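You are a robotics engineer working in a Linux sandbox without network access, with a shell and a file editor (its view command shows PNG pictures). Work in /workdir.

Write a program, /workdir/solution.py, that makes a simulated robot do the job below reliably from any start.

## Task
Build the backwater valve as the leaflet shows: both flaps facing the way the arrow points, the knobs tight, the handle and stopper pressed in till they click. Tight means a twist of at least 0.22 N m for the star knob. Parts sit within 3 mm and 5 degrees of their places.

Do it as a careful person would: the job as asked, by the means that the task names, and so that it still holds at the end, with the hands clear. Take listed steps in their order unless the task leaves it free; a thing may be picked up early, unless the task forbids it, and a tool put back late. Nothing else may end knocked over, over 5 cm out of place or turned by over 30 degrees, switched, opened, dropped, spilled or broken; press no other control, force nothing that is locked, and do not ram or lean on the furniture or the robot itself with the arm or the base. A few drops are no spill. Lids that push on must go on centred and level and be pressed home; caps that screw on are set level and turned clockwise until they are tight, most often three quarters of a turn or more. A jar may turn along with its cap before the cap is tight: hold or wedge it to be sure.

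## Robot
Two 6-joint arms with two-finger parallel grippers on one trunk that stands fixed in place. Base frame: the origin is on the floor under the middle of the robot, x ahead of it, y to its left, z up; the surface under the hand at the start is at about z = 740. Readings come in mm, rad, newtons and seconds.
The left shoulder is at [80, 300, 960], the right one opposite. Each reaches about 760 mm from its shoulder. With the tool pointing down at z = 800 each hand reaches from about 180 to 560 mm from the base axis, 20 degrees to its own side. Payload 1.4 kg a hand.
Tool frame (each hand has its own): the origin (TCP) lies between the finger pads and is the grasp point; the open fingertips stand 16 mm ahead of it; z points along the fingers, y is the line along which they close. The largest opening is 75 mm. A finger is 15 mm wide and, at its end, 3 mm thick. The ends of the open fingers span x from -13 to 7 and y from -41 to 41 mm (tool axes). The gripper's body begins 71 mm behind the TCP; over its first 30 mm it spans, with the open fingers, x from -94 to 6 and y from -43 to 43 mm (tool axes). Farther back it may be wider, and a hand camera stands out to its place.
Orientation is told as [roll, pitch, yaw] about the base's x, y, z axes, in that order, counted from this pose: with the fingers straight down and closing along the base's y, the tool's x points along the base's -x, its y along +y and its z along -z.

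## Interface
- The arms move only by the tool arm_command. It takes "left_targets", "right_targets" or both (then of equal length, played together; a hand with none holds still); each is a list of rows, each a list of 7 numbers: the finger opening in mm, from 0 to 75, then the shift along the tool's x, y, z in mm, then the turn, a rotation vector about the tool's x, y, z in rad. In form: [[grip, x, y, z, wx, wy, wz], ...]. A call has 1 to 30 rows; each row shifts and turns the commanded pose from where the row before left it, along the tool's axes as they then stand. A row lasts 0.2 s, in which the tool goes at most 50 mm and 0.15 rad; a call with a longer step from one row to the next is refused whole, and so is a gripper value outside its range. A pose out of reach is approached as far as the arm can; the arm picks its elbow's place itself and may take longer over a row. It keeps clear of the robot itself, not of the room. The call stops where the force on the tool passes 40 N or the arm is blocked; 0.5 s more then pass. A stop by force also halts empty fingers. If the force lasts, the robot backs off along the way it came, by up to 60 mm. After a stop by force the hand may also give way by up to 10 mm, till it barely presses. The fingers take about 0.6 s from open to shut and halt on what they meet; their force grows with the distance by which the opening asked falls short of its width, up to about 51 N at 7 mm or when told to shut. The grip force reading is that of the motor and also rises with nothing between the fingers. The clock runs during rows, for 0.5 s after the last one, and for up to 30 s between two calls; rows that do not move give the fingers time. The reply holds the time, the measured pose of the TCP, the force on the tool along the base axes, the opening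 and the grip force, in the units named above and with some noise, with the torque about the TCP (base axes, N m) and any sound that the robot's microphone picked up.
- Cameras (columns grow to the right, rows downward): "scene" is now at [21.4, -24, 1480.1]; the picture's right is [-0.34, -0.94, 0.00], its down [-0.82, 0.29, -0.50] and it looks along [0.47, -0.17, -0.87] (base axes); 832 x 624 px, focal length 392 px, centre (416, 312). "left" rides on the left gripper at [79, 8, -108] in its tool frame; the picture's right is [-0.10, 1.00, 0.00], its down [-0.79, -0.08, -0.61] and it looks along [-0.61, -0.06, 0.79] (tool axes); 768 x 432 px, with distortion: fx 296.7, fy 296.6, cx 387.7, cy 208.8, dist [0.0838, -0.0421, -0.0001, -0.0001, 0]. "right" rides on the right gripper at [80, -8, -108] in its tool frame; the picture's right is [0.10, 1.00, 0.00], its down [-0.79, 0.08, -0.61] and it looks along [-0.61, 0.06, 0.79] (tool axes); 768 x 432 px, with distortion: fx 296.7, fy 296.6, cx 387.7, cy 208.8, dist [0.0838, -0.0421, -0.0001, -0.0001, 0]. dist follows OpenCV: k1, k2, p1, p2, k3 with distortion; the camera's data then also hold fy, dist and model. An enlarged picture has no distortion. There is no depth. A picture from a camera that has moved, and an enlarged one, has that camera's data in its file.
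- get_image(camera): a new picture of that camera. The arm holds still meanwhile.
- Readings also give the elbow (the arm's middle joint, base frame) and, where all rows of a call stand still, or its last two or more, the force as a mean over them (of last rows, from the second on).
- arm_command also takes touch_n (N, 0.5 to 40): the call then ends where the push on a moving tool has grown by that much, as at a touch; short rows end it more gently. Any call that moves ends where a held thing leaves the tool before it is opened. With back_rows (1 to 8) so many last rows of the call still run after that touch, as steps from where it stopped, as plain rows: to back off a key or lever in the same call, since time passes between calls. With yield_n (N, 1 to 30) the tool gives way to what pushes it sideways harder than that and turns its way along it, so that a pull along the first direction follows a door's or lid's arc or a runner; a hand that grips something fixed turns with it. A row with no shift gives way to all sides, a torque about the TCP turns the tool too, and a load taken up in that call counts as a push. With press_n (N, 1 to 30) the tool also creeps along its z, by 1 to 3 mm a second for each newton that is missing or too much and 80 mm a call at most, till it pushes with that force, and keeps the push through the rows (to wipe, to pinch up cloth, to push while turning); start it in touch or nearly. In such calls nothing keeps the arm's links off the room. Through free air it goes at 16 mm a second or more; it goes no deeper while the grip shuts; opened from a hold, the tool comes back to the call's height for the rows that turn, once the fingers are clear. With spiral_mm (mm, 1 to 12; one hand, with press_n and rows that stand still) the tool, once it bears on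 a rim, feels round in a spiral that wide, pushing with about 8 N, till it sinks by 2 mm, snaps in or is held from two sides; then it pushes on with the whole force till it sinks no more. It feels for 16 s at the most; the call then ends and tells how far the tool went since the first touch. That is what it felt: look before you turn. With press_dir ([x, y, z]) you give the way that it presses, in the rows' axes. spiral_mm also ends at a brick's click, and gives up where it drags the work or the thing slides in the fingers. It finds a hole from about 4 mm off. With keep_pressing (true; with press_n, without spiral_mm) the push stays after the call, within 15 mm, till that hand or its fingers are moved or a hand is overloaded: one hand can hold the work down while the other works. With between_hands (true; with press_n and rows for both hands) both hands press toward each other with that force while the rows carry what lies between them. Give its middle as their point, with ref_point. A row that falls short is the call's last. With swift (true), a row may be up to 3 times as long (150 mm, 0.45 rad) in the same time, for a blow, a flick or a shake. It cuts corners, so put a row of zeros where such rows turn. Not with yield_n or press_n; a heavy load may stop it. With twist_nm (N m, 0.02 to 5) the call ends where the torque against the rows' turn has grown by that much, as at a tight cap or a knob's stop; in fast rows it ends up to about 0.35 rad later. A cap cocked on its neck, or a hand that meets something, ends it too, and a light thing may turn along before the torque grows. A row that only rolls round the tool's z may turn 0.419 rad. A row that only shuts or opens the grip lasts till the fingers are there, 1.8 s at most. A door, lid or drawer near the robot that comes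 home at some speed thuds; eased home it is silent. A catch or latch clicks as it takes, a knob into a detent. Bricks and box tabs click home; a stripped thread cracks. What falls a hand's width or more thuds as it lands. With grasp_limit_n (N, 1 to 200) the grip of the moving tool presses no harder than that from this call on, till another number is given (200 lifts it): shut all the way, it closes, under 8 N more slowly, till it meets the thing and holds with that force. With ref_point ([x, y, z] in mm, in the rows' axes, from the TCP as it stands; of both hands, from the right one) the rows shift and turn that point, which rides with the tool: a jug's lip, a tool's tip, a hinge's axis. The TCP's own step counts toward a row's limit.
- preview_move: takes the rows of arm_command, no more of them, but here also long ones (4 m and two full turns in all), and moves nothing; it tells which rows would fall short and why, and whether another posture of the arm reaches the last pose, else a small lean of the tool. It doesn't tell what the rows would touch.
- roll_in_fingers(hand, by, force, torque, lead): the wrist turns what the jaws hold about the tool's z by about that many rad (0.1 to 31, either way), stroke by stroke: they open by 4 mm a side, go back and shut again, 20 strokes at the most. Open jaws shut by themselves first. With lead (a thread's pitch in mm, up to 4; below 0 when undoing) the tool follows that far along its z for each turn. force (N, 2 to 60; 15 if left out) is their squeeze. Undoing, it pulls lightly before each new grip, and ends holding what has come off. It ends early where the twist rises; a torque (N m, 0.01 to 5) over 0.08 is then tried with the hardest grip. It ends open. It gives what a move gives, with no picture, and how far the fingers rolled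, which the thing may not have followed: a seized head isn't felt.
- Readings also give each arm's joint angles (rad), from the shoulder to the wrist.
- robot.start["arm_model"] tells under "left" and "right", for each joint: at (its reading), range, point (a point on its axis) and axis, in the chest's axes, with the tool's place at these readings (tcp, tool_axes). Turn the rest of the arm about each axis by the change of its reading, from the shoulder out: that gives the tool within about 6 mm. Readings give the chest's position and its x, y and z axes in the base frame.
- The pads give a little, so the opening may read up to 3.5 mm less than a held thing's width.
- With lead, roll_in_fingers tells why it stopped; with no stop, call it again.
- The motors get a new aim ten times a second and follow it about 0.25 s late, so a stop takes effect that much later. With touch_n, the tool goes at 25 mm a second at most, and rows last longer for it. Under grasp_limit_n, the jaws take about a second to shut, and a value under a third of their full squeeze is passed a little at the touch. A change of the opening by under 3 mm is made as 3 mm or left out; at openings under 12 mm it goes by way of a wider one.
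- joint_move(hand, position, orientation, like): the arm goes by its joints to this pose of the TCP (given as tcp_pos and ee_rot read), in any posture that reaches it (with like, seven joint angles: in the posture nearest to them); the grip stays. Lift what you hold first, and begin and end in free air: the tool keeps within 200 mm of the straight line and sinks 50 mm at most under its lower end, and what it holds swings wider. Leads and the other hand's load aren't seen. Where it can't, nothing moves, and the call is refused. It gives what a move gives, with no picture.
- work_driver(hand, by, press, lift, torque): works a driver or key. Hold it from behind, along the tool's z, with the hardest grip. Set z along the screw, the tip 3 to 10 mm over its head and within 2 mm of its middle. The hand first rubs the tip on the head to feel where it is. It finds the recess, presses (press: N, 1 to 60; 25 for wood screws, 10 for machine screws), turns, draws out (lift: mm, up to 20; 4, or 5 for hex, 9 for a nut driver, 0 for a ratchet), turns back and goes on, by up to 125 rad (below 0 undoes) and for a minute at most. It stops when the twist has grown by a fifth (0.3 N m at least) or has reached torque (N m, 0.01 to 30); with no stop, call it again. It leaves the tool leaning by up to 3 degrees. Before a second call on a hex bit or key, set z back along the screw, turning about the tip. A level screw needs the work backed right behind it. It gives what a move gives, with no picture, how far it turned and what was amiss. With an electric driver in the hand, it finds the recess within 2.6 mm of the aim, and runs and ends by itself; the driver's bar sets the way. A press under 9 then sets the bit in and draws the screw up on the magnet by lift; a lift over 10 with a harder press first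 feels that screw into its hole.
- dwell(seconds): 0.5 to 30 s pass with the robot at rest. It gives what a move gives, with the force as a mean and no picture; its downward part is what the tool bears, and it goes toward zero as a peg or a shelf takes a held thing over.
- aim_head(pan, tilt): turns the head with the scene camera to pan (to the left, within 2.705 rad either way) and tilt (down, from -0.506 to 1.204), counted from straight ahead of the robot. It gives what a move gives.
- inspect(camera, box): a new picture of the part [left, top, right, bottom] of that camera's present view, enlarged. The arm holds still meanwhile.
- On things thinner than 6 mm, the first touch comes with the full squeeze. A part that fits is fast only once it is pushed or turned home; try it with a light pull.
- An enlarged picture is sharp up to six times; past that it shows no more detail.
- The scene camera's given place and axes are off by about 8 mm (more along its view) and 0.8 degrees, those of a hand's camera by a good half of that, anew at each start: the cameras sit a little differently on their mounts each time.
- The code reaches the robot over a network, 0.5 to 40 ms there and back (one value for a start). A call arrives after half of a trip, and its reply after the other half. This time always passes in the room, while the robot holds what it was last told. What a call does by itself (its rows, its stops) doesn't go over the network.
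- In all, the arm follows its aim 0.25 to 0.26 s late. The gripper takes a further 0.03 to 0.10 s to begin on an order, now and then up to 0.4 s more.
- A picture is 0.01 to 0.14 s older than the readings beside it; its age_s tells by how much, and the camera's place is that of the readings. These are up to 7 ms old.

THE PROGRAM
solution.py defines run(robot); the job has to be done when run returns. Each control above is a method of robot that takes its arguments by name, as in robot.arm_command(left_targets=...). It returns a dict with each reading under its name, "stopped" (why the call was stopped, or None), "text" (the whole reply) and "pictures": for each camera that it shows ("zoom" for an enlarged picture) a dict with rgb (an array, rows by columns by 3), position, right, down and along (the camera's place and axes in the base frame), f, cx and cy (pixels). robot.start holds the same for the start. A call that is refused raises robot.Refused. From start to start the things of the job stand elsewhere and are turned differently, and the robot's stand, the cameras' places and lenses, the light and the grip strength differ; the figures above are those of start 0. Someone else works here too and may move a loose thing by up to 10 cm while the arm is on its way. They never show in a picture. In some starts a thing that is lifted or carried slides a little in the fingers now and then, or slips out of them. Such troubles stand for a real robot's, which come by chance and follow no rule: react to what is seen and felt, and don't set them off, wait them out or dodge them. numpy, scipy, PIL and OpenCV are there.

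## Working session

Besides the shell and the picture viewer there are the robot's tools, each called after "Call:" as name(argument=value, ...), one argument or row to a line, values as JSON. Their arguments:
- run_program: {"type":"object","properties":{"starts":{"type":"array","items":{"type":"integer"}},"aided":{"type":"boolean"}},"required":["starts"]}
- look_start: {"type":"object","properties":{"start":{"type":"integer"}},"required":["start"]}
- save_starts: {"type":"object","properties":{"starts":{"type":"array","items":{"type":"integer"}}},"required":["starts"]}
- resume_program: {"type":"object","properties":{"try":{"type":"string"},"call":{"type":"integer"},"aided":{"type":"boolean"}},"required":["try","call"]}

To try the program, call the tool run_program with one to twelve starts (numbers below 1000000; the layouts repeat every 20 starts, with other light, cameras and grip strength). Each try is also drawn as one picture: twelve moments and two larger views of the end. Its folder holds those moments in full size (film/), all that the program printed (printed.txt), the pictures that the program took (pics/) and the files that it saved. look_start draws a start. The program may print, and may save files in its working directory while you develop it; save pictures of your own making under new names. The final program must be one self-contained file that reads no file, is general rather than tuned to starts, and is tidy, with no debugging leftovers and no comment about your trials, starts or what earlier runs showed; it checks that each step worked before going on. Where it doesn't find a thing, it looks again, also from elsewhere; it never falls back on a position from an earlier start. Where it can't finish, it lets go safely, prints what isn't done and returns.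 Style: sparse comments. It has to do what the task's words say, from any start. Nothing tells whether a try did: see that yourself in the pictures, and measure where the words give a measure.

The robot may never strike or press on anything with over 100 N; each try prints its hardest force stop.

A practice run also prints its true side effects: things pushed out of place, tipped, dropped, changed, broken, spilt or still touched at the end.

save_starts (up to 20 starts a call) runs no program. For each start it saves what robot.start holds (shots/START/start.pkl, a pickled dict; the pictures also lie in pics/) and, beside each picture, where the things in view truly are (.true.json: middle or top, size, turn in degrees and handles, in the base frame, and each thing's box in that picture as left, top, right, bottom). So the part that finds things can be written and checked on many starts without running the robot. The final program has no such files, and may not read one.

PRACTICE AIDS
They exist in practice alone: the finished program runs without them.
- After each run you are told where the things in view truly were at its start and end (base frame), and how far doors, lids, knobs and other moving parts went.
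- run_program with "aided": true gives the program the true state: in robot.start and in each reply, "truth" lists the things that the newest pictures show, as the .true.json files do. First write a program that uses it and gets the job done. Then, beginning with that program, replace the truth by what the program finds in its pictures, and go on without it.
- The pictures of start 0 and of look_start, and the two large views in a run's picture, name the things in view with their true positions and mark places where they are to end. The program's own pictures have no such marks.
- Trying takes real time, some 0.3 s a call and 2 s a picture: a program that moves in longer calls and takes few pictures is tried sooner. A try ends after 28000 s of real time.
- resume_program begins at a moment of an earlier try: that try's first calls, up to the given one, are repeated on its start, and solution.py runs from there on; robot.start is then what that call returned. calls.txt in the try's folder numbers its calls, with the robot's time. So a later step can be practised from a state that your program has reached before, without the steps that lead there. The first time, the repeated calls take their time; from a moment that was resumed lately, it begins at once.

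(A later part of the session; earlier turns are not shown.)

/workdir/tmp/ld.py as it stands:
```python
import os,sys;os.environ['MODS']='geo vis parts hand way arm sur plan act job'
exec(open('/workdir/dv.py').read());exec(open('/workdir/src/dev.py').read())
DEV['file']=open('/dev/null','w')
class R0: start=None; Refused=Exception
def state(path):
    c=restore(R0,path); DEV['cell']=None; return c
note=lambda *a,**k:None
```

```bash
cd /workdir; cat src/job.py
```

```text
# ---------------------------------------------------------------- the job

HOLES = np.array([(x, y, 0) for x, y in STUDS])
SHAFT, GATE_FOOT = np.array([(0, 0, 0), (0, 0, 12.0)]), np.array([(0, -62, 0), (0, 62, 0), (0, 0, 40.0)])
LID_LEVEL, KNOB_LEVEL, THREAD_START, PITCH = 3.0, 11.0, 18.0, 1.25
SQUARE, TRUE = rad(4.4), rad(2.6)  # how far a part may be turned on its seat, and the handle before it is pressed
SNUG, TIGHT = 0.25, 0.36
STROKES = ((0.0, FIFTH), (0.7, FIFTH / 2))
# How a part may lie off its seat: along x, y and z (mm), and about them (rad).
GATE_PLAY, COVER_PLAY = vec(0.7, 0.7, 6, 0.02, 0.02, 0.01), vec(1.5, 1.5, 6, 0.02, 0.02, 0.01)
HANDLE_PLAY, ROUND_PLAY = vec(1.5, 1.5, 6, 0.007, 0.007, 0.05), vec(1.5, 1.5, 6, 0.007, 0.007, 0.3)
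SLIDES_AT, RUN_UP = rad(4), 40.0  # a pushed part goes nearly square to what pushes it, which is set down so far (mm) behind its middle
PUSHES = (4, 10, 16, 22, 28, 34, 42)


def strokes(P, turn):
    return [P @ pose(R=rz(-a)) for a in np.linspace(0, turn, 9)]


def leaned(T, by, axis):
    """A tool pose on a knob with its foot at axis, leaning so much more."""
    return turned(T, rot(-by * T[:3, 1]), axis + 19 * UP)


def turn_to(seat, T):
    """The least turn that brings the handle's bar in line."""
    return wrap(yaw_of(seat) - yaw_of(T), math.pi)


class Job(Hands):
    def __init__(self, robot):
        super().__init__(robot)
        self.done = []

    def at(self, x, y, z, turn=0.0):
        return self.body.T @ pose((x, y, z), rz(turn))

    def loose(self):
        return [name for name in SORTS if name in self.things and name not in self.done and not self.holder(self.things[name])]

    def near(self, thing, seat, high, wide=3.5):
        """Whether a thing that no hand holds is at its seat, or up to so far over it."""
        off = thing.T[:3, 3] - seat[:3, 3]
        return not self.holder(thing) and math.hypot(*off[:2]) < wide and -4 < off[2] < high and tilt_of(thing.T) < 0.15

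    def valve_views(self, points):
        """Close views of these points on the valve: from the head, then from the hands."""
        yield self.head.look(points, 25)
        for arm in sorted(self.arms, key=lambda arm: math.dist(arm.kin.base, points[0])):
            for q in [] if arm.held else self.near_views(arm, points.mean(0), 200, 0.6, self.obstacles(arm), 55, 2)[:1]:
                arm.travel(q, 50)
                view = arm.look(np.r_[points, self.at(0, 0, 0)[None, :3, 3]], 70)
                self.set_by_valve(arm, view, points.mean(0))
                arm.retire()
                yield view

    def examine(self, name, seat, play):
        """Looks for a part on or near its seat, and tells whether it sits right."""
        sort, is_round = SORTS[name], play is ROUND_PLAY
        corners, thing = np.concatenate(sort.shape.corners), self.things.pop(name, None) or Thing(name, sort.shape, seat)
        for view in (view.without(name) for view in self.valve_views(apply(seat, corners))):
            fit = find_edges(sort.shape, seat, [view], play, keep=5, spacing=3)
            if fit.support > 0.5 and coloured(sort, fit.T, view, 0.4):
                thing.T, self.things[name] = fit.T, thing
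                right = pose(seat[:3, 3], rz(yaw_of(fit.T if is_round else seat)))
                off = thing.corners() - apply(right, corners)
                level = -5 < off[:, 2].min() and off[:, 2].max() < 2.6
                if level and np.linalg.norm(off[:, :2], axis=1).max() < 3 and gap(fit.T, right)[1] < SQUARE:
                    if not is_round:
                        thing.T = fit_edges(sort.shape, fit.T, [view], play * (1, 1, 0.02, 0.05, 0.05, 1), 3, prior=right, spacing=3).T
                    return True
        return False

    def locate(self, name, seat=None, play=None):
        """Brings what is known of the bench up to date, and returns the part."""
        self.park()
        self.forget_views()
        if name not in self.things and seat is not None:
            self.examine(name, seat, play)
        self.scan(self.head, [other for other in self.loose() if self.things[other].T[2, 3] < TABLE + 80])
        self.search(NEEDED)
        if name not in self.things:
            raise Trouble(f"the {name} was not found")
        return self.things[name]

    def check(self, name, seat, play):
        if not self.examine(name, seat, play):
            raise Trouble(f"the {name} does not sit in its place")

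    def model_valve(self):
        self.valve = Shape()
        for thing in map(self.things.get, self.built):
            self.valve.add(thing.shape, inv(self.body.T) @ thing.T)

    # ---- parts that no hand can get at

    def within_reach(self, thing, shift=0.0, most=3.5):
        """Whether the thing, shifted so, can be taken when the lid is on."""
        obstacles = self.obstacles(without=[thing, *map(self.things.get, ("gasket", "lid"))])
        return self.cost_to_take(thing, shift, obstacles + [(LID, self.at(0, 0, LID_LEVEL))]) < most

    def free_along(self, points, way, obstacles, room):
        moved = np.concatenate([points + share * way for share in np.linspace(0, 1, int(np.linalg.norm(way) / 15) + 2)])
        return all(shape.clearance(apply(inv(T), moved), within=room + 1) > room for shape, T in obstacles)

    def pushes(self, thing):
        """Straight shifts over the free bench towards where the thing can well be taken, each with how far off it still ends."""
        obstacles, points, found = self.obstacles(without=[thing]), thing.corners(), []
        grid = vec(*itertools.product(range(-260, 261, 20), range(-260, 261, 20), [0]))
        grid = grid[(np.linalg.norm(grid, axis=1) < 262) & (self.margin(thing.middle() + grid) > 80)]
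        good = [shift for shift in grid if self.free_along(points + shift, 0 * shift, obstacles, 10) and self.within_reach(thing, shift, 1.0)]

        def off(shift):
            """A way back towards the robot counts threefold, as it is the hard one."""
            ways = np.array(good) - shift
            return np.sort(np.linalg.norm(ways, axis=1) - 2 * np.minimum(ways @ unit(thing.middle() * (1, 1, 0)), 0))[:7].mean()

        for way in (rz(a)[:, 0] for a in angles(0, 350, 10) if good):
            free = itertools.takewhile(lambda far: self.free_along(points, (far + 10) * way, obstacles, 6), range(30, 261, 15))
            offs = [off(0 * way)] + [off(far * way) for far in list(free)]
            found += [(offs[k], (15 + 15 * k) * way) for k in range(1, np.argmin(offs) + 1) if offs[k] < offs[0] - 15]
        return sorted(found, key=lambda push: push[0])

    def sweeps(self, thing, gasket):
        """Goals that take the gasket, upright, down behind the thing, along and up again; past the fifth, poses only ask for room."""
        obstacles, foot = self.obstacles(without=[thing, gasket]), thing.middle() * (1, 1, 0) + (TABLE + 6) * UP
        for (off, push), slant, rise in itertools.product(self.pushes(thing), angles(-50, 50, 5), angles(60, 110, 10)):
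            drift = slant - np.clip(slant, -SLIDES_AT, SLIDES_AT)
            way, facing, lift = rz(-drift) @ unit(push), rz(math.atan2(push[1], push[0]) + slant - drift), 50 * UP
            run, end = (way * far / math.cos(slant) for far in (RUN_UP - 18, RUN_UP - 18 + push @ facing[:, 0]))
            edge = pose(foot - 18 * facing[:, 0] - run, facing @ ry(-rise)) @ pose((110, 0, 0))
            touched = [apply(inv(edge), P)[1] for P in (foot - run, foot + push - end)]
            for wide, aside in sorted((max(abs(y - aside) for y in touched), aside) for aside in range(-150, 151, 6)):
                points, back = apply(edge, GASKET.cloud + (0, aside, 0)), end - 20 * way
                legs = [(points, end, obstacles), (points, lift, obstacles + [(thing.shape, thing.T)]), (points + back, lift, obstacles)]
                if wide < 72 and all(self.free_along(*leg, 7) for leg in legs):
                    for P in (edge @ pose((0, aside, 0), rx(flip)) @ pose(-1.5 * UP) for flip in (0, math.pi)):
                        shifts = [lift, 0, end, back, back + lift, *(np.linspace(0 * end, end, 9) - 5 * UP)]
                        yield off / 8 + (slant / rad(35)) ** 2 + (wide / 70) ** 2, [shifted(P, shift) for shift in shifts]
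                    break

    def fetch(self, name):
        """Pushes a part to where a hand can take it, with the gasket, which has the length for that; tells whether there was a way."""
        thing, gasket = self.things[name], self.locate("gasket")
        goals = list(itertools.islice(self.sweeps(thing, gasket), 1600))
        if not goals:
            return False
        arm, poses = self.bring(gasket, goals)
        self.other(arm).retire()
        arm.travel(poses[0] @ inv(arm.grasp))
        view = arm.look()
        self.regard(arm, view)
        self.set_by_valve(arm, view, apply(arm.place(), TIPS))
        self.things.pop(name, None)
        for P in poses[:5]:
            if arm.glide(P @ inv(arm.grasp), 35):
                raise Trouble(f"the {arm.name} arm was stopped behind the {name}")
        self.regard(arm)
        self.locate(name)
        return True

    def fetch_all(self):
        for name in (*KNOBS, "handle", "stopper"):
            for _ in range(5):
                try:
                    if name not in self.things or self.within_reach(self.things[name]) or not self.fetch(name):
                        break
                except Trouble as why:
                    print(f"{why}; trying again")
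                    self.recover()
                    self.locate("gasket")

    # ---- parts that are set in

    def set_in(self, name, seat, goals, lead, short, play):
        thing = self.locate(name, seat, play)
        if not self.near(thing, seat, 2.5):
            arm, poses = self.put(thing, goals, lead, short)
            seat = shifted(poses[-1], (seat[2, 3] - poses[-1][2, 3]) * UP)
            self.unhand(arm)
            self.leave(arm)
        self.check(name, seat, play)

    def fit_gate(self, name, x):
        goals = [((end - FLOOR) / 40, [self.at(x, 0, z) for z in (22, 8, end)]) for end in np.arange(FLOOR, -85, 10.5)]
        self.set_in(name, self.at(x, 0, FLOOR), goals, GATE_FOOT, 25, GATE_PLAY)

    def fit_cover(self, name, level, release, turns):
        if name == "gasket":
            self.fetch_all()
        goals = [(0, [self.at(0, 0, z, a) for z in (42, STUD_TOP + 5, release)]) for a in turns]
        self.set_in(name, self.at(0, 0, level), goals, HOLES, 4, COVER_PLAY)
        self.built.append(name)
        self.model_valve()

    # ---- knobs

    def hold_in_place(self, thing, goals):
        """Grips a part on the valve so that the hand can take it through a goal's poses; returns the arm and those."""
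        for _ in range(3):
            (_, arm, grip), (_, poses) = Planner(self, thing, goals).solve(direct=True)
            if self.grab(thing, arm, grip):
                return arm, poses
        raise Trouble(f"no hold on the {thing.name}")

    def start_thread(self, arm, first, axis):
        """Turns the held knob a little under a light push, and pulls lightly to feel that the thread has it; returns the turn."""
        arm.send([arm.aim_for(turned(first, rz(-a), axis), -RUB * UP, axis) for a in np.linspace(0, 0.4, 6)], twist_nm=SNUG)
        turn = -rotvec(arm.place() @ inv(first))[2]
        T = turned(first, rz(-turn), axis)
        for by in (9, 15):
            arm.glide(shifted(T, by * UP), 30)
            if (arm.place() - T)[2, 3] < 0.62 * by:
                arm.glide(T, 30)
                arm.held = None
                return turn
        raise Trouble(f"the {arm.held.name} has not caught the thread")

    def fit_strokes(self, arm, T, axis, stroke):
        """How far behind this pose the strokes best begin, and with what change of lean, for reach and for room."""
        obstacles, opening = self.obstacles(arm), arm.hold.width + kind_of(KNOB).spare

        def cost(back, lean):
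            margin = min(arm.joints_for(turned(leaned(T, lean, axis), rz(back - a), axis))[1] for a in (0, stroke))
            poses = [turned(leaned(T, lean + 0.035, axis), rz(back - a), axis) for a in np.linspace(0, stroke, 9)]
            room = min(arm.room_at(P, obstacles, opening) for P in poses)
            return max(0.25 - margin, 0) + 0.03 * np.clip(4 - room, 0, 10) + 0.1 * abs(back) + 0.2 * abs(lean)

        return min(itertools.product(np.arange(-0.3, min(stroke - 0.42, 0.4), 0.06), (0, -0.05, -0.1, -0.15)), key=lambda x: cost(*x))

    def screw(self, arm, stud, height, stroke):
        """Turns the held knob down stroke by stroke until it is tight, and opens the hand."""
        knob, width, across = arm.held, arm.hold.width, inv(arm.grasp)[:3, 1]
        T = self.at(*stud, height, yaw_of(inv(self.body.T) @ knob.T)) @ inv(arm.grasp)
        askew = (math.atan2(across[1], across[0]) + 0.1) % (FIFTH / 2) - 0.1
        axis, sunk, firm = self.at(*stud, height)[:3, 3], 0.0, 0
        back, lean = self.fit_strokes(arm, shifted(T, (KNOB_LEVEL - height) * UP), self.at(*stud, KNOB_LEVEL)[:3, 3], stroke)
        first, done = turned(T, rz(back), axis), back + self.start_thread(arm, T, axis)

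        def arc(start, end, step):
            T = shifted(first, -min(sunk, height - KNOB_LEVEL) * UP)
            return [turned(T, rz(-a), axis) for a in np.linspace(start, end, int(abs(end - start) / step) + 2)[1:]]

        for _ in range(round(20 * math.pi / stroke)):
            aims = [arm.aim_for(T) for T in arc(done, stroke, 0.05 if firm else 0.14)]
            stop = arm.send(aims + aims[-1:], twist_nm=TIGHT if firm else SNUG)
            reached = -rotvec(arm.place() @ inv(first))[2]
            sunk += PITCH * (reached - done) / (2 * math.pi)
            knob.T = self.at(*stud, max(height - sunk, KNOB_LEVEL), yaw_of(inv(self.body.T) @ arm.place() @ arm.grasp))
            if stop and "torque" not in stop:
                raise Trouble(f"the {arm.name} arm was stopped at the {knob.name}: {stop}")
            arm.fingers(width + kind_of(KNOB).spare)
            if stop and firm:
                if height == THREAD_START and sunk < height - KNOB_LEVEL - 0.6:
                    raise Trouble(f"the {knob.name} sticks before it is down")
                if arm.send([arm.aim_for(T) for T in arc(reached, min(reached + 0.2, stroke + 0.08), 0.05)], twist_nm=TIGHT):
                    raise Trouble(f"the {arm.name} hand itself is blocked at the {knob.name}")
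                return
            done, firm = (reached, 2) if stop else (askew, max(firm - 1, 0))
            if not stop:
                first = leaned(first, lean, axis)
                poses = arc(stroke, done, 0.14)
                arm.send([arm.aim_for(T) for T in poses + poses[-1:]])
                arm.settle(poses[-1], 2.0, tries=1)
                arm.grasp, askew, lean = inv(poses[-1]) @ knob.T, 0.0, 0.0
            arm.fingers(0)
            if abs(arm.opening - width) > 4:
                del self.things[knob.name]
                raise Trouble(f"the {knob.name} is no longer on its stud")
        raise Trouble(f"the {knob.name} does not get tight")

    def fit_knob(self, name, stud):
        seat = self.at(*stud, KNOB_LEVEL)
        knob = self.locate(name, shifted(seat, 4 * UP), ROUND_PLAY)
        if self.near(knob, seat, 9, 6):
            arm, poses = self.hold_in_place(knob, [(cost, strokes(knob.T, stroke)) for cost, stroke in STROKES])
            height = min(knob.T[2, 3] - FLANGE, THREAD_START)
        else:
            goals = [(cost, [self.at(*stud, z, a) for z in (40, STUD_TOP + 4, THREAD_START)] + strokes(self.at(*stud, KNOB_LEVEL, a), stroke))
                     for a in angles(0, 348, 12) for cost, stroke in STROKES]
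            (arm, poses), height = self.put(knob, goals, SHAFT, 6), THREAD_START
            self.work_in(arm, poses[2], RUB)
        self.screw(arm, stud, height, gap(poses[-9], poses[-1])[1])
        self.leave(arm)
        self.check(name, pose(seat[:3, 3], knob.T[:3, :3]), ROUND_PLAY)

    # ---- parts that click in

    def heard_click(self):
        return any(sound in self.heard for sound in ("click", "snap"))

    def press(self, thing, seat):
        """Pushes the part down with shut fingers, harder each time, until it clicks."""
        top = apply(seat, thing.shape.bounds[1] * UP)
        arm, T, *_ = self.pressing_pose(thing, [top], [0 * UP])
        high = max((thing.T - seat)[2, 3], 5) + 6
        self.other(arm).retire()
        arm.fingers(0)
        arm.travel(shifted(T, max(high + 12, 45) * UP))
        view = arm.look(thing.corners(), 90)
        self.set_by_valve(arm, view, top)
        fit = find_edges(thing.shape, thing.T, [view.without(thing.name)], HANDLE_PLAY * 1.5, spacing=3)
        if thing.shape is HANDLE and fit.support > 0.5 and abs(turn_to(seat, fit.T)) > TRUE:
            thing.T = pose(thing.T[:3, 3], fit.T[:3, :3])
            raise Trouble("the handle stands askew")
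        arm.glide(shifted(T, high * UP), 40)
        arm.settle(shifted(T, high * UP), 1.0)
        arm.glide(T, 20, touch_n=12)
        for force in PUSHES:
            aim = arm.aim_for(T, -force * UP, top)
            if self.heard_click() or arm.send([blend(arm.aim, aim, share) for share in (0.25, 0.5, 0.75, 1, 1)]):
                break
        arm.glide(T, 60)
        arm.glide(shifted(T, 45 * UP), 60)
        arm.retire()

    def straighten(self, handle, seat):
        right = turned(handle.T, rz(turn_to(seat, handle.T)), handle.T[:3, 3])
        arm, _ = self.hold_in_place(handle, [(0, [handle.T, right])])
        self.regard(arm)
        arm.glide(turned(arm.place(), rz(turn_to(seat, handle.T)), handle.T[:3, 3]), 30)
        self.unhand(arm)
        self.draw_back(arm)

    def fit_plug(self, name, x, depth, turns, play):
        boss = self.things["lid"].T @ pose((x, 0, BOSS_TOP))
        seat = shifted(boss, -depth * UP)
        thing = self.locate(name, seat, play)
        if not self.near(thing, seat, depth - 3, 6):
            self.heard = ""
            goals = [(0, [boss @ pose((0, 0, z), rz(a)) for z in (20, 4, 2 - depth)]) for a in turns]
            arm, _ = self.put(thing, goals, SHAFT, 0.4 * depth)
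            self.unhand(arm)
            self.draw_back(arm)
            thing.T = pose((*seat[:2, 3], max(thing.T[2, 3], seat[2, 3] + 2)), rz(yaw_of(thing.T)))
        elif thing.shape is HANDLE and not self.heard_click() and abs(turn_to(seat, thing.T)) > TRUE:
            self.straighten(thing, seat)
        if not self.heard_click():
            self.press(thing, seat)
        self.park()
        self.check(name, seat, play)
        if not self.heard_click():
            raise Trouble(f"the {name} did not click")

    # ---- the whole

    def steps(self):
        yield from ((name, self.fit_gate, x) for name, x in zip(GATES, SLOTS))
        yield "gasket", self.fit_cover, 0.0, 9.5, (0, math.pi)
        yield "lid", self.fit_cover, LID_LEVEL, LID_LEVEL, (0,)
        yield from ((name, self.fit_knob, stud) for name, stud in zip(KNOBS, STUDS))
        yield "handle", self.fit_plug, LOCK, 29.6, (0, math.pi), HANDLE_PLAY
        yield "stopper", self.fit_plug, TEST, 11.5, angles(0, 345, 15), ROUND_PLAY

    def recover(self):
        for arm in sorted(self.arms, key=lambda arm: bool(arm.held)) * 2:
            with contextlib.suppress(Trouble):
                self.clear_off(arm)

    def persist(self, step, *arguments, tries=12):
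        for left in reversed(range(tries)):
            try:
                return step(*arguments)
            except Trouble as why:
                if not left:
                    raise
                print(f"{why}; trying again")
                self.recover()

    def number_knobs(self):
        """The knob farthest behind the body goes on first, while no other is in the arm's way."""
        for name, knob in zip(KNOBS, sorted(map(self.things.get, KNOBS), key=lambda knob: -(inv(self.body.T) @ knob.T)[1, 3])):
            knob.name, self.things[name] = name, knob

    def build(self):
        self.persist(self.survey, tries=4)
        self.number_knobs()
        for name, step, *arguments in self.steps():
            self.before = self.head.look()
            self.persist(step, name, *arguments)
            self.done.append(name)

    def give_up(self):
        """Puts back what a hand holds, or failing that sets it down, and parks the arms."""
        self.recover()
        for thing in [arm.held for arm in self.arms if arm.held]:
            with contextlib.suppress(Trouble):
                self.lay(self.bring(thing, [(0, [shifted(thing.home, kind_of(thing.shape).lift * UP), thing.home])])[0], thing.home)
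        for arm in self.arms:
            if arm.held:
                with contextlib.suppress(Trouble):
                    self.set_down(arm)
        self.recover()


def run(robot):
    job = Job(robot)
    try:
        job.build()
        print("The valve is built.")
    except Trouble as why:
        print(f"Stopped: {why}. Not done: {', '.join(name for name, *_ in job.steps() if name not in job.done)}.")
        job.give_up()
```

```bash
cd /workdir; sleep 60; cat tmp/a.txt; ps aux | grep q4 | head -3; cat src/plan.py
```

```text
knob [  22.  174. -150.] within False False
agent    21996  0.0  0.0   7696  3216 ?        S    00:11   0:00 timeout 560 python3 tmp/q4.py runs/047_start88/state_173.pkl
agent    22058  0.0  0.0   4320  2628 ?        S    00:13   0:00 grep q4


# ---------------------------------------------------------------- grips and how to chain them

Grip = collections.namedtuple("Grip", "T width opening cost")
Kind = collections.namedtuple("Kind", "grips lift middle spare spin", defaults=(10, 0))
EXTRA_LEG = 2.0
MAKESHIFT, ANYHOW = 1.5, 4.0  # the costs of grips that are only good for picking up what has fallen
ROOM, SCANT_ROOM = 2.0, -1.2  # the shapes are drawn generously, so a thing in a tight spot is still tried for
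MEETING_ROOM = ((230, -260, 810), (600, 260, 1150))


def pinch(tip, R, width, cost=0.0, spare=14.0):
    """The grip that has the fingertips at this point of a thing."""
    return Grip(pose(vec(*tip) - 14 * R[:, 2], R), width, min(OPEN, width + spare), cost)


def tip_drop(lean):
    return 2 * math.cos(lean) + 6.5 * abs(math.sin(lean))


def angles(first, last, step):
    return np.radians(np.arange(first, last + 0.1, step))


def gate_grips():
    for yaw, lean in itertools.product((0, math.pi), angles(-90, 90, 7.5)):
        for depth, cost in ((7, 0.0), (1, 0.5))[:1 + (abs(lean) > 1)]:
            tip = rz(yaw) @ vec(depth * math.sin(lean), 0, 118.5 + tip_drop(lean))
            yield pinch(tip, tool_axes(yaw, lean), 44, cost)
    for yaw, lean, depth in itertools.product((0, math.pi), angles(97.5, 142.5, 7.5), (4, 1, -2)):
        yield pinch(rz(yaw) @ vec(depth, 0, 127.5), tool_axes(yaw, lean), 44, 1.4 - depth / 5)
    for yaw, lean in itertools.product((-math.pi / 2, math.pi / 2), angles(-60, 75, 15)):
        yield pinch(rz(yaw) @ vec(10 * math.sin(lean), 0, 111.5 + tip_drop(lean)), tool_axes(yaw, lean), 14)
    for y, z, off, flip in itertools.product((-41, 41), (22, 97), angles(-45, 45, 7.5), (0, math.pi)):
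        inward = math.atan2(-math.copysign(1, y), math.copysign(1, z - 60))
        yield pinch((0, y, z), tool_axes(math.pi / 2, inward + off) @ rz(flip), 6, 0.4, 20)


def gasket_grips():
    for lean, flip, side in itertools.product(angles(0, 82.5, 7.5), (0, math.pi), (-1, 1)):
        z, flat, edge_on = tip_drop(lean) - 5.5, lean > 0.8, 0.85 < lean < 1
        for y in (-40, -20, 0, 20, 40):
            yield pinch((96 * side, y, z), tool_axes(math.pi / 2 + flip, lean), 28, (y / 50) ** 2 + flat + edge_on, 12)
        for x in () if flat else (-30, 0, 30):
            yield pinch((x, 77 * side, z), tool_axes(flip, lean), 26, (x / 50) ** 2, 12)
        for along in (-30, 0, 30) if lean < 0.7 else ():
            yield pinch((96 * side, along, z + 7), tool_axes(math.pi / 2 + flip, lean), 28, 3 + lean, 12)
            yield pinch((along, 77 * side, z + 7), tool_axes(flip, lean), 26, 3 + lean, 12)


def lid_grips():
    for lean, flip, y in itertools.product(angles(-15, 52.5, 7.5), (0, math.pi), (-20, 0)):
        tip = vec(BAR, 0, 12 + tip_drop(lean)) + rz(flip) @ vec(0, y + 14 * math.sin(lean), 0)
        yield pinch(tip, tool_axes(math.pi / 2 + flip, lean), 14, abs(y) / 30, 20)
    for lean, yaw in itertools.product(angles(0, 45, 15), angles(0, 345, 15)):
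        swivel = 6 * math.cos(yaw) ** 4
        yield pinch((TEST, 0, 10.5 + tip_drop(lean)), tool_axes(yaw, lean), 36, 3.0 + swivel)
        yield pinch((LOCK, 0, 10.5 + tip_drop(lean)), tool_axes(yaw, lean), 23, 3.5 + swivel)
    for side, slant, flip in itertools.product(angles(0, 270, 90), angles(-30, 30, 15), (0, math.pi)):
        yield pinch(rz(side) @ vec(-74, 0, 4) * (1.27, 1, 1), tool_axes(side + slant, math.pi / 2) @ rz(math.pi / 2 + flip), 8, 5.0, 20)


def grips_through_hole():
    """For the lid on its back: one finger in the TEST hole, the other round the edge."""
    for lean, flip in itertools.product(angles(0, 45, 7.5), (0, math.pi)):
        yield pinch((-93, 0, 9 - tip_drop(lean)), rx(math.pi) @ tool_axes(math.pi / 2 + flip, lean), 38, 5.0, 8)


def grips_from_below(depth, width):
    """For a round part that has landed on its head."""
    for lean, yaw in itertools.product(angles(0, 45, 15), angles(0, 330, 30)):
        yield pinch((0, 0, depth - tip_drop(lean)), rx(math.pi) @ tool_axes(yaw, lean), width, MAKESHIFT)


def knob_grips():
    for lean, yaw in itertools.product(angles(-15, 52.5, 7.5), angles(0, 354, 6)):
        across = LOBE_AT * np.sin(np.arange(5) * FIFTH - yaw)
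        tip = rz(yaw) @ vec(4 * math.sin(lean) - 4 * math.cos(lean), (across.max() + across.min()) / 2, 6 + tip_drop(lean))
        askew = abs(wrap(yaw - math.pi / 2, FIFTH / 2)) > 0.05
        yield pinch(tip, tool_axes(yaw, lean), np.ptp(across) + 2 * LOBE, 0.3 * askew + 0.2 * abs(lean))
    for lean, yaw in itertools.product(angles(-120, 120, 15), angles(0, 342, 18)):
        across, R = LOBE_AT * np.sin(np.arange(5) * FIFTH - yaw), tool_axes(yaw, lean)
        if not -0.3 < lean < 0.9:
            yield pinch(rz(yaw) @ vec(0, (across.max() + across.min()) / 2, 18.7) + 6 * R[:, 2], R, np.ptp(across) + 2 * LOBE, MAKESHIFT)
    yield from grips_from_below(9.0, 18)


def handle_grips():
    for lean, flip in itertools.product(angles(-180, 172.5, 7.5), (0, math.pi)):
        R = tool_axes(math.pi / 2 + flip, lean)
        for depth in (7, 3, 0):
            yield pinch(vec(0, 0, 48.5) + R @ vec(1, 0, depth), R, 56, (7 - depth) / 8, 12)
        for z in (15, 9):
            yield pinch(vec(0, 0, z) + R @ vec(1, 0, 5), R, 11, 2.5 - z / 10)
        R = rx(math.pi / 2) @ tool_axes(flip, lean)
        for x in (-21, 21):
            yield pinch(vec(x, 0, 48.5) + R @ vec(1, 0, 4), R, 16.5, 1.2)


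def stopper_grips():
    for lean, yaw in itertools.product(angles(-15, 52.5, 7.5), angles(0, 345, 15)):
        yield pinch((0, 0, 18 + tip_drop(lean)), tool_axes(yaw, lean), 26, spare=18)
    for lean, yaw in itertools.product(angles(-105, 105, 15), angles(0, 345, 15)):
        if not -0.3 < lean < 0.9:
            yield pinch(13 * UP + 7 * tool_axes(yaw, lean)[:, 2], tool_axes(yaw, lean), 35, MAKESHIFT)
    for lean, flip in itertools.product(angles(0, 345, 15), (0, math.pi)):
        R = rx(math.pi / 2) @ tool_axes(flip, lean)
        yield pinch(16 * UP + 5 * R[:, 2], R, 32, MAKESHIFT)
    yield from grips_from_below(8.0, 24)


def fits_round(shape, grip):
    openings = (grip.opening, grip.width + 7)[:1 + (shape is HANDLE)]
    return all(shape.clearance(apply(grip.T, hand_shape("left", round(opening)).cloud)) > 1.2 + 2 * k for k, opening in enumerate(openings))


def grips_anyhow(thing):
    """Pinches across a small part as it happens to lie; it may turn as the fingers close."""
    points = apply(thing.T, thing.shape.cloud)
    for yaw, lean in itertools.product(angles(0, 345, 15), angles(0, 52.5, 7.5)) if thing.shape in (KNOB, HANDLE, STOPPER) else ():
        R, middle = tool_axes(yaw, lean), points.mean(0)
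        across = (points - middle) @ R[:, 1]
        grip = pinch(middle + 5 * R[:, 2] + R[:, 1] * (across.max() + across.min()) / 2, R, np.ptp(across), ANYHOW, 8)
        grip = grip._replace(T=inv(thing.T) @ grip.T)
        if fits_round(thing.shape, grip):
            yield grip


@functools.lru_cache(None)
def kind_of(shape):
    """How a shape is handled: its grips, the lift that frees it, its middle, the spare opening, and how it may spin in a grip."""
    kind = {GATE: Kind(gate_grips, 50, 62 * UP), GASKET: Kind(gasket_grips, 25, 0 * UP), LID: Kind(lid_grips, 25, 5 * UP),
            KNOB: Kind(knob_grips, 30, 15 * UP, 17, 0.12), HANDLE: Kind(handle_grips, 35, 40 * UP), STOPPER: Kind(stopper_grips, 35, 16 * UP)}[shape]
    return kind._replace(grips=[grip for grip in kind.grips() if fits_round(shape, grip)] + [*grips_through_hole()] * (shape is LID))


def backed(T, by=BACK_OFF, up=1.0):
    """Tool poses drawn back along the fingers, and up."""
    way = up * UP - T[..., :3, 2]
    return shifted(T, way * by / np.linalg.norm(way, axis=-1, keepdims=True))


def lift_off(arm, thing, T, way, obstacles):
    """The shift that lifts a gripped thing, and the room for it: straight up, or else the way the hand came."""
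    for shift in kind_of(thing.shape).lift * np.array([UP, way])[:1 + (way[2] > 0.6 and thing.shape is not GATE)]:
        room = min(arm.room_at(shifted(T, share * shift), obstacles, 50) for share in (0.5, 1))
        if room > 2:
            break
    return shift, room


def strain(margin):
    return np.where(margin > 0.035, 1.5 * np.clip(1 - margin / 0.35, 0, 1) ** 3, np.inf)


class NoWay(Trouble):
    """No chain of holds does it."""


class Planner:
    """Finds the holds that take a thing to a goal: one, or more by way of the bench or from hand to hand.

    A hold is a number that stands for an arm and a grip. A goal is a cost and the poses that the thing passes through."""

    def __init__(self, cell, thing, goals, more_grips=()):
        self.cell, self.thing, self.goals, self.kind = cell, thing, goals, kind_of(thing.shape)
        self.holder = next((arm for arm in cell.arms if arm.held is thing), None)
        self.grips = [*self.kind.grips, *more_grips]
        if self.holder:
            self.grips.append(self.holder.hold._replace(T=inv(self.holder.grasp)))
        self.G = np.array([g.T for g in self.grips])
        self.slack = 0.045 * (np.arange(len(self.G)) == len(self.G) - 1) * bool(self.holder)  # a hold that is had already is not given up lightly
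        self.obstacles = cell.obstacles(without=[thing])
        self.cost = np.tile([g.cost for g in self.grips], 2)
        unfit = np.where((self.cost == MAKESHIFT) & (thing.shape in (KNOB, STOPPER)), np.inf, 0)
        self.put = np.array([cost + unfit + self.strains(np.array(poses)).max(0) for cost, poses in goals])
        self.places = [thing.T]
        self.rest = self.resting(self.places)
        for arm, grip in thing.missed:
            alike = np.abs(self.G[:, :3, :3] - grip.T[:3, :3]).max((1, 2)) < 0.2
            self.rest[0] += 3 * np.outer([other is arm for other in cell.arms], alike).ravel()
        self.swap, self.checked = None, {}

    def hold(self, h):
        return self.cell.arms[h // len(self.grips)], self.grips[h % len(self.grips)]

    def strains(self, poses, change=lambda T: T, slack=0.0):
        parts = (change(some[:, None] @ self.G) for some in batches(poses, 100))
        return np.block([[strain(arm.margins(T) + slack + self.slack) for arm in self.cell.arms] for T in parts])

    def resting(self, places):
        poses = np.array(places)
        corners = np.concatenate(hand_shape("left", OPEN).corners)
        lowest = np.array([(poses[:, 2] @ G @ np.c_[corners, np.ones(len(corners))].T).min(1) for G in self.G]).T
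        cost = np.maximum.reduce([self.strains(poses), np.minimum(self.strains(poses, backed, 0.02) / 2, 1.0),
                                  self.strains(poses, lambda T: shifted(T, self.kind.lift * UP), 0.03) / 2])
        return np.where(np.tile(lowest, 2) > TABLE + 0.2, cost, np.inf)

    def add_bench(self):
        self.places += self.cell.free_places(self.thing)
        self.rest = np.r_[self.rest[:1], self.resting(self.places)[1:]]

    def add_air(self):
        rng, n, field = np.random.default_rng(1), len(self.grips), Field(self.obstacles)
        middles = rng.uniform(*MEETING_ROOM, (60000, 3))
        middles = middles[(field(middles) > 70) & (rng.exponential(1.5, len(middles)) > self.cell.hazard(middles) - 1)][:6000]
        self.air = np.array([pose(p - R @ self.kind.middle, R) for p, R in zip(middles, Rotation.random(len(middles), rng).as_matrix())])
        twist = self.air[:, 2, :3] @ np.cross(self.G[:, :3, 1], self.kind.middle - self.G[:, :3, 3]).T / 60
        self.aloft = np.maximum(self.strains(self.air), self.strains(self.air, lambda T: backed(T, 60, 0))) + np.tile(twist ** 2, 2)
        hand, (k, h) = np.r_[spread_out(hand_shape("left", 40).cloud, 14), [WRIST_IN_TOOL - 100 * UP]], np.nonzero(self.aloft < 20)
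        room = np.concatenate([field(carried(self.air[k[some]] @ self.G[h[some] % n], hand)).min(1) for some in batches(np.arange(len(k)), 5000)])
        self.aloft[k, h] += np.where(room > 38, self.cell.hazard(middles)[k] / 5, np.inf)
        self.aloft[field(carried(self.air, spread_out(self.thing.shape.cloud, 12))).min(1) < 38] = np.inf
        like = np.exp(-8 * self.aloft)
        pairs = -np.log(like[:, :n].T @ like[:, n:] + 1e-300) / 8
        self.swap = np.full((2 * n, 2 * n), np.inf)
        self.swap[:n, n:] = np.where(pairs < 20, np.maximum(pairs, 0), np.inf)
        self.swap[n:, :n] = self.swap[:n, n:].T

    # ---- checks, made only for the steps that a chain would use

    def room_to_take(self, h, P, least):
        arm, grip = self.hold(h)
        T = P @ grip.T
        room = arm.room_at(T, self.obstacles, grip.opening)
        if room > least:
            way, out = arm.way_out(T, self.obstacles + [(self.thing.shape, P)], grip.opening)
            room = min(room, out, lift_off(arm, self.thing, T, way, self.obstacles)[1])
        return room

    def room_to_put(self, h, k):
        arm, grip = self.hold(h)
        tools = [P @ grip.T for P in self.goals[k][1]]
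        return min(arm.room_at(T, self.obstacles, grip.width + self.kind.spare - 2) for T in tools + [backed(tools[-1], 40)])

    def room_between(self, a, b):
        (giver, g), (taker, t) = self.hold(a), self.hold(b)
        pairs = [(g.T, g.width, backed(t.T, d, 0), t.opening) for d in (0, 30)]
        pairs += [(backed(g.T, d, 0), g.width + 8, t.T, t.width) for d in (0, 30)]
        room = 60.0
        for A, wide_a, B, wide_b in pairs:
            if room > 4:
                room = min(room, giver.shape(wide_a).clearance(apply(inv(A) @ B, taker.shape(wide_b).cloud), within=15))
        return min(room, *(self.thing.shape.clearance(apply(backed(x.T, d, 0), taker.shape(x.opening).cloud)) + 3
                           for x in (g, t) for d in (15, 35))) if room > 4 else room

    def meeting(self, a, b):
        (giver, g), (taker, t) = self.hold(a), self.hold(b)
        cost = self.aloft[:, a] + self.aloft[:, b]
        for k in np.argsort(cost)[:12]:
            P = self.air[k]
            load = apply(inv(g.T), self.thing.shape.cloud)
            if np.isfinite(cost[k]) and giver.room_at(P @ g.T, self.obstacles, g.opening, load) > 30:
                links = giver.bodies(giver.joints_for(P @ g.T)[0])[1:]
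                if min(taker.room_at(backed(P @ t.T, d, 0), self.obstacles + links, t.opening) for d in (0, 60)) > 20:
                    return P

    def passes(self, step):
        """Checks a step; one that fails is struck out, and one with little room costs more."""
        if step not in self.checked:
            what, h, k = step
            table, at = {"place": (self.rest, (k, h)), "put": (self.put, (k, h)), "pass": (self.swap, (h, k))}[what]
            least, had = SCANT_ROOM if (what, k) == ("place", 0) else ROOM, self.slack[h % len(self.grips)] > 0
            room = (self.room_to_take(h, self.places[k], least) if what == "place" else
                    self.room_to_put(h, k) + 1.2 * had if what == "put" else self.room_between(h, k) - 2)
            self.checked[step] = self.meeting(h, k) if what == "pass" and room > least else room
            extra = np.inf if room <= least or self.checked[step] is None else np.interp(room, (SCANT_ROOM, 1, ROOM, 5), (16, 4, 0.3, 0))
            table[at] += extra
            return extra == 0
        return True

    # ---- search

    def first_hold(self):
        """The cost, the arm and the grip of the best hold on the thing where it is."""
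        while True:
            h = int(np.argmin(self.rest[0] + self.cost))
            if np.isinf(self.rest[0, h]) or self.passes(("place", h, 0)):
                return self.rest[0, h] + self.cost[h], *self.hold(h)

    def chain(self):
        direct = self.put.min(0)
        value, by_bench, by_air = self.cost + direct, np.full(len(direct), np.inf), np.full(len(direct), np.inf)
        for _ in range(3 if len(self.places) > 1 or self.swap is not None else 0):
            if len(self.places) > 1:
                onward = (self.rest[1:] + value).min(1)
                by_bench = (self.rest[1:] + onward[:, None]).min(0) + EXTRA_LEG
            if self.swap is not None:
                by_air = (self.swap + value).min(1) + 1.5 * EXTRA_LEG
            value = self.cost + np.minimum.reduce([direct, by_bench, by_air])
        if self.holder:
            h = (self.cell.arms.index(self.holder) + 1) * len(self.grips) - 1
            total, steps = value[h], []
        else:
            h = int(np.argmin(self.rest[0] + value))
            total, steps = self.rest[0, h] + value[h], [("place", h, 0)]
        while np.isfinite(total) and len(steps) < 12:
            way = np.argmin([direct[h], by_bench[h], by_air[h]])
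            if way == 0:
                return total, steps + [("put", h, int(np.argmin(self.put[:, h])))]
            if way == 1:
                k = 1 + int(np.argmin(self.rest[1:, h] + onward))
                after = int(np.argmin(self.rest[k] + value))
                steps += [("place", h, k), ("place", after, k)]
            else:
                after = int(np.argmin(self.swap[h] + value))
                steps.append(("pass", h, after))
            h = after
        return np.inf, None

    def best(self):
        for _ in range(2500):
            total, steps = self.chain()
            if steps is None or all([self.passes(step) for step in steps]):
                return total, steps
        return np.inf, None

    def solve(self, direct=False):
        """Steps: ("take", arm, grip), ("lay", pose), ("pass", pose, arm, grip) and at last ("put", goal's poses)."""
        total, steps = self.best()
        for widen, bound in ((self.add_bench, 1.5 * EXTRA_LEG), (self.add_air, 4 * EXTRA_LEG)):
            if total > bound and not direct:
                widen()
                total, steps = self.best()
        if steps is None:
            raise NoWay(f"no way found to bring the {self.thing.name} to its place")
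        self.total, holding, plan = total, bool(self.holder), []
        for step in steps:
            what, h, k = step
            if what == "place":
                plan.append(("lay", self.places[k]) if holding else ("take", *self.hold(h)))
                holding = not holding
            else:
                plan.append(("put", self.goals[k][1]) if what == "put" else ("pass", self.checked[step], *self.hold(k)))
        return plan
```

```bash
cd /workdir; (timeout 560 python3 -u tmp/q4.py runs/035_start78/state_181.pkl > tmp/b.txt 2>&1 &) ; sleep 200; cat tmp/a.txt; echo; cat tmp/b.txt; ps aux | grep q4 | head -3
```

```text
knob [  22.  174. -150.] within False False
1600 goals 8.506874026218895 18.029166484625964 55 s
13.2 ['take', 'pass', 'put'] 9.26 from [-42. 188.] by [163. -11.] way -4 tilt 80 128 s
   normal -34
knob [ 125.  112. -150.] within False False
0 goals 0 0 44 s

knob [ -21.  155. -150.] within False False
1600 goals 3.459913447655366 12.659755850393815 55 s
10.0 ['take', 'pass', 'put'] 5.45 from [-62. 192.] by [187.   3.] way 1 tilt 90 95 s
   normal 1
knob [ 144.  157. -150.] within False False
764 goals 3.270920865959816 5.961135143059277 44 s
4.0 ['take', 'put'] 3.47 from [137. 185.] by [68.  6.] way 5 tilt 70 48 s
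   normal 15
knob [ 188.  167. -150.] within True True
agent    22251  0.0  0.0   4320  2676 ?        S    00:17   0:00 grep q4
```

```bash
cd /workdir; cat tmp/a.txt; echo; cat tmp/b.txt; cat tmp/q3.py; cat tmp/ld.py; diff <(cat src_046/job.py) src/job.py | head -150
```

```text
knob [  22.  174. -150.] within False False
1600 goals 8.506874026218895 18.029166484625964 55 s
13.2 ['take', 'pass', 'put'] 9.26 from [-42. 188.] by [163. -11.] way -4 tilt 80 128 s
   normal -34
knob [ 125.  112. -150.] within False False
0 goals 0 0 44 s

knob [ -21.  155. -150.] within False False
1600 goals 3.459913447655366 12.659755850393815 55 s
10.0 ['take', 'pass', 'put'] 5.45 from [-62. 192.] by [187.   3.] way 1 tilt 90 95 s
   normal 1
knob [ 144.  157. -150.] within False False
764 goals 3.270920865959816 5.961135143059277 44 s
4.0 ['take', 'put'] 3.47 from [137. 185.] by [68.  6.] way 5 tilt 70 48 s
   normal 15
knob [ 188.  167. -150.] within True True
exec(open('/workdir/tmp/ld.py').read())
job=state('/workdir/runs/047_start88/state_173.pkl')
k=job.things['knob 1']
B=job.body.T
print('arm bases', [apply(inv(B),a.kin.base).round(0) for a in job.arms], LEAFLET.bounds)
for without in ([k],[k,job.things['lid'],job.things['gasket']]):
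    obs=job.obstacles(without=without)+[(LID,job.at(0,0,LID_LEVEL))]
    xs=range(100,301,20)
    print('    ',' '.join('%4d'%x for x in xs))
    for y in range(220,39,-20):
        row=[]
        for x in xs:
            sh=apply(B,(x,y,-150))-k.T[:3,3]
            free=job.free_along(k.corners()+sh,0*sh,job.obstacles(without=[k]),2)
            c=job.cost_to_take(k,sh,obs) if free else -1
            row.append('   #' if c<0 else '   .' if np.isinf(c) else '%4.1f'%c)
        print('%4d'%y,' '.join(row))
import os,sys;os.environ['MODS']='geo vis parts hand way arm sur plan act job'
exec(open('/workdir/dv.py').read());exec(open('/workdir/src/dev.py').read())
DEV['file']=open('/dev/null','w')
class R0: start=None; Refused=Exception
def state(path):
    c=restore(R0,path); DEV['cell']=None; return c
note=lambda *a,**k:None
14c14
< SLIDES_AT = rad(15)
---
> SLIDES_AT, RUN_UP = rad(4), 40.0  # a pushed part goes nearly square to what pushes it, which is set down so far (mm) behind its middle
101c101,102
<         return self.cost_to_take(thing, shift, self.obstacles(without=[thing]) + [(LID, self.at(0, 0, LID_LEVEL))]) < most
---
>         obstacles = self.obstacles(without=[thing, *map(self.things.get, ("gasket", "lid"))])
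>         return self.cost_to_take(thing, shift, obstacles + [(LID, self.at(0, 0, LID_LEVEL))]) < most
120,123c121,124
<             free = [far for far in range(40, 261, 20) if self.free_along(points, (far + 10) * way, obstacles, 12)]
<             best = min(free, key=lambda far: off(far * way), default=0)
<             found += [(off(far * way), far * way) for far in (best, 0.6 * best) if off(far * way) < off(0 * way) - 20]
<         return sorted(found, key=lambda push: push[0])[:14]
---
>             free = itertools.takewhile(lambda far: self.free_along(points, (far + 10) * way, obstacles, 6), range(30, 261, 15))
>             offs = [off(0 * way)] + [off(far * way) for far in list(free)]
>             found += [(offs[k], (15 + 15 * k) * way) for k in range(1, np.argmin(offs) + 1) if offs[k] < offs[0] - 15]
>         return sorted(found, key=lambda push: push[0])
128c129
<         for (off, push), slant in itertools.product(self.pushes(thing), angles(-35, 35, 5)):
---
>         for (off, push), slant, rise in itertools.product(self.pushes(thing), angles(-50, 50, 5), angles(60, 110, 10)):
131,135c132,136
<             end = way * (55 + (push @ facing[:, 0] - 20) / math.cos(slant))
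<             for rise, aside in itertools.product(angles(60, 110, 10), range(-70, 71, 10)):
<                 edge = pose(foot - 55 * way, facing @ ry(-rise)) @ pose((110, aside, 0))
<                 points, back = apply(edge, GASKET.cloud), end - 20 * way
<                 wide = max(abs(apply(inv(edge), P)[1]) for P in (foot - 25 * way, foot + push - end))
---
>             run, end = (way * far / math.cos(slant) for far in (RUN_UP - 18, RUN_UP - 18 + push @ facing[:, 0]))
>             edge = pose(foot - 18 * facing[:, 0] - run, facing @ ry(-rise)) @ pose((110, 0, 0))
>             touched = [apply(inv(edge), P)[1] for P in (foot - run, foot + push - end)]
>             for wide, aside in sorted((max(abs(y - aside) for y in touched), aside) for aside in range(-150, 151, 6)):
>                 points, back = apply(edge, GASKET.cloud + (0, aside, 0)), end - 20 * way
137,138c138,139
<                 if wide < 68 and all(self.free_along(*leg, 7) for leg in legs):
<                     for P in (edge @ pose(R=rx(flip)) @ pose(-1.5 * UP) for flip in (0, math.pi)):
---
>                 if wide < 72 and all(self.free_along(*leg, 7) for leg in legs):
>                     for P in (edge @ pose((0, aside, 0), rx(flip)) @ pose(-1.5 * UP) for flip in (0, math.pi)):
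140c141,142
<                         yield off / 15 + (slant / rad(25)) ** 2 + (wide / 70) ** 2, [shifted(P, shift) for shift in shifts]
---
>                         yield off / 8 + (slant / rad(35)) ** 2 + (wide / 70) ** 2, [shifted(P, shift) for shift in shifts]
>                     break
145c147
<         goals = list(self.sweeps(thing, gasket))
---
>         goals = list(itertools.islice(self.sweeps(thing, gasket), 1600))
```

```bash
cd /workdir; ls runs | tail -20; ls runs/047_start88 | head; ls runs/047_start88/film; timeout 500 python3 tmp/q3.py
```

```text
038_start84
039_start80
039_start81
039_start82
039_start83
039_start85
039_start86
040_start81
041_start81
042_start81
043_start81
044_start81
045_start81
046_start81
047_start88
047_start89
047_start90
047_start91
047_start92
047_start93
calls.txt
film
film.png
log.txt
n0008_find_body_BODY.pkl
n0008_way_BODY.pkl
n0010_way_LEAFLET.pkl
n0011_way_LID.pkl
n0012_way_GASKET.pkl
n0013_way_GATE.pkl
00_0s.png
01_75s.png
02_187s.png
03_360s.png
04_586s.png
05_858s.png
06_959s.png
07_1235s.png
08_1340s.png
09_1495s.png
10_1554s.png
11_1582s.png
arm bases [array([-337., -513.,   70.]), array([ 263., -512.,   70.])] (array([-210.,  -96.,    0.]), array([210.,  97., 265.]))
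      100  120  140  160  180  200  220  240  260  280  300
 220    .    .    .    .    .    .    .    .    #    #    #
 200    .    .    .    .    .    .    .    .    .    .    .
 180    .    .    .  1.8  1.5  1.4  1.3  1.4  1.4  1.4    .
 160    .    . 13.1  1.1  0.7  0.6  0.6  0.5  0.5  0.7  0.6
 140    .    .    .  1.7  1.0  0.3  0.3  0.3  0.3  0.3  0.3
 120    .    .    . 12.3  0.8  0.5  0.2  0.2  0.2  0.2  0.3
 100    .    .    .    . 13.9  0.5  0.1  0.6    #    #    #
  80    #    #    #    .    .    #    #    #    #    #    #
  60    #    #    #    .  2.5    #    #    #    #    #    #
  40    #    #    #    #  9.5 11.8    #    #    #    #    #
      100  120  140  160  180  200  220  240  260  280  300
 220    .    .    .    .    .    .    .    .    #    #    #
 200    .    .    .    .    .    .    .    .    .    .    .
 180    .    .    .  1.6  1.3  1.2  1.1  1.0  1.0  1.0  1.1
 160    .    . 13.1  1.1  0.6  0.2  0.2  0.2  0.2  0.2  0.2
 140    .    .    .  0.9  0.5  0.2  0.2  0.2  0.2  0.2  0.2
 120    .    .    . 12.3  0.5  0.5  0.2  0.2  0.2  0.2  0.2
 100    .    .    .    .  0.3  0.2  0.1  0.1    #    #    #
  80    #    #    #    .  0.9    #    #    #    #    #    #
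  60    #    #    #    .  0.8    #    #    #    #    #    #
  40    #    #    #    #  0.9  0.2    #    #    #    #    #
```

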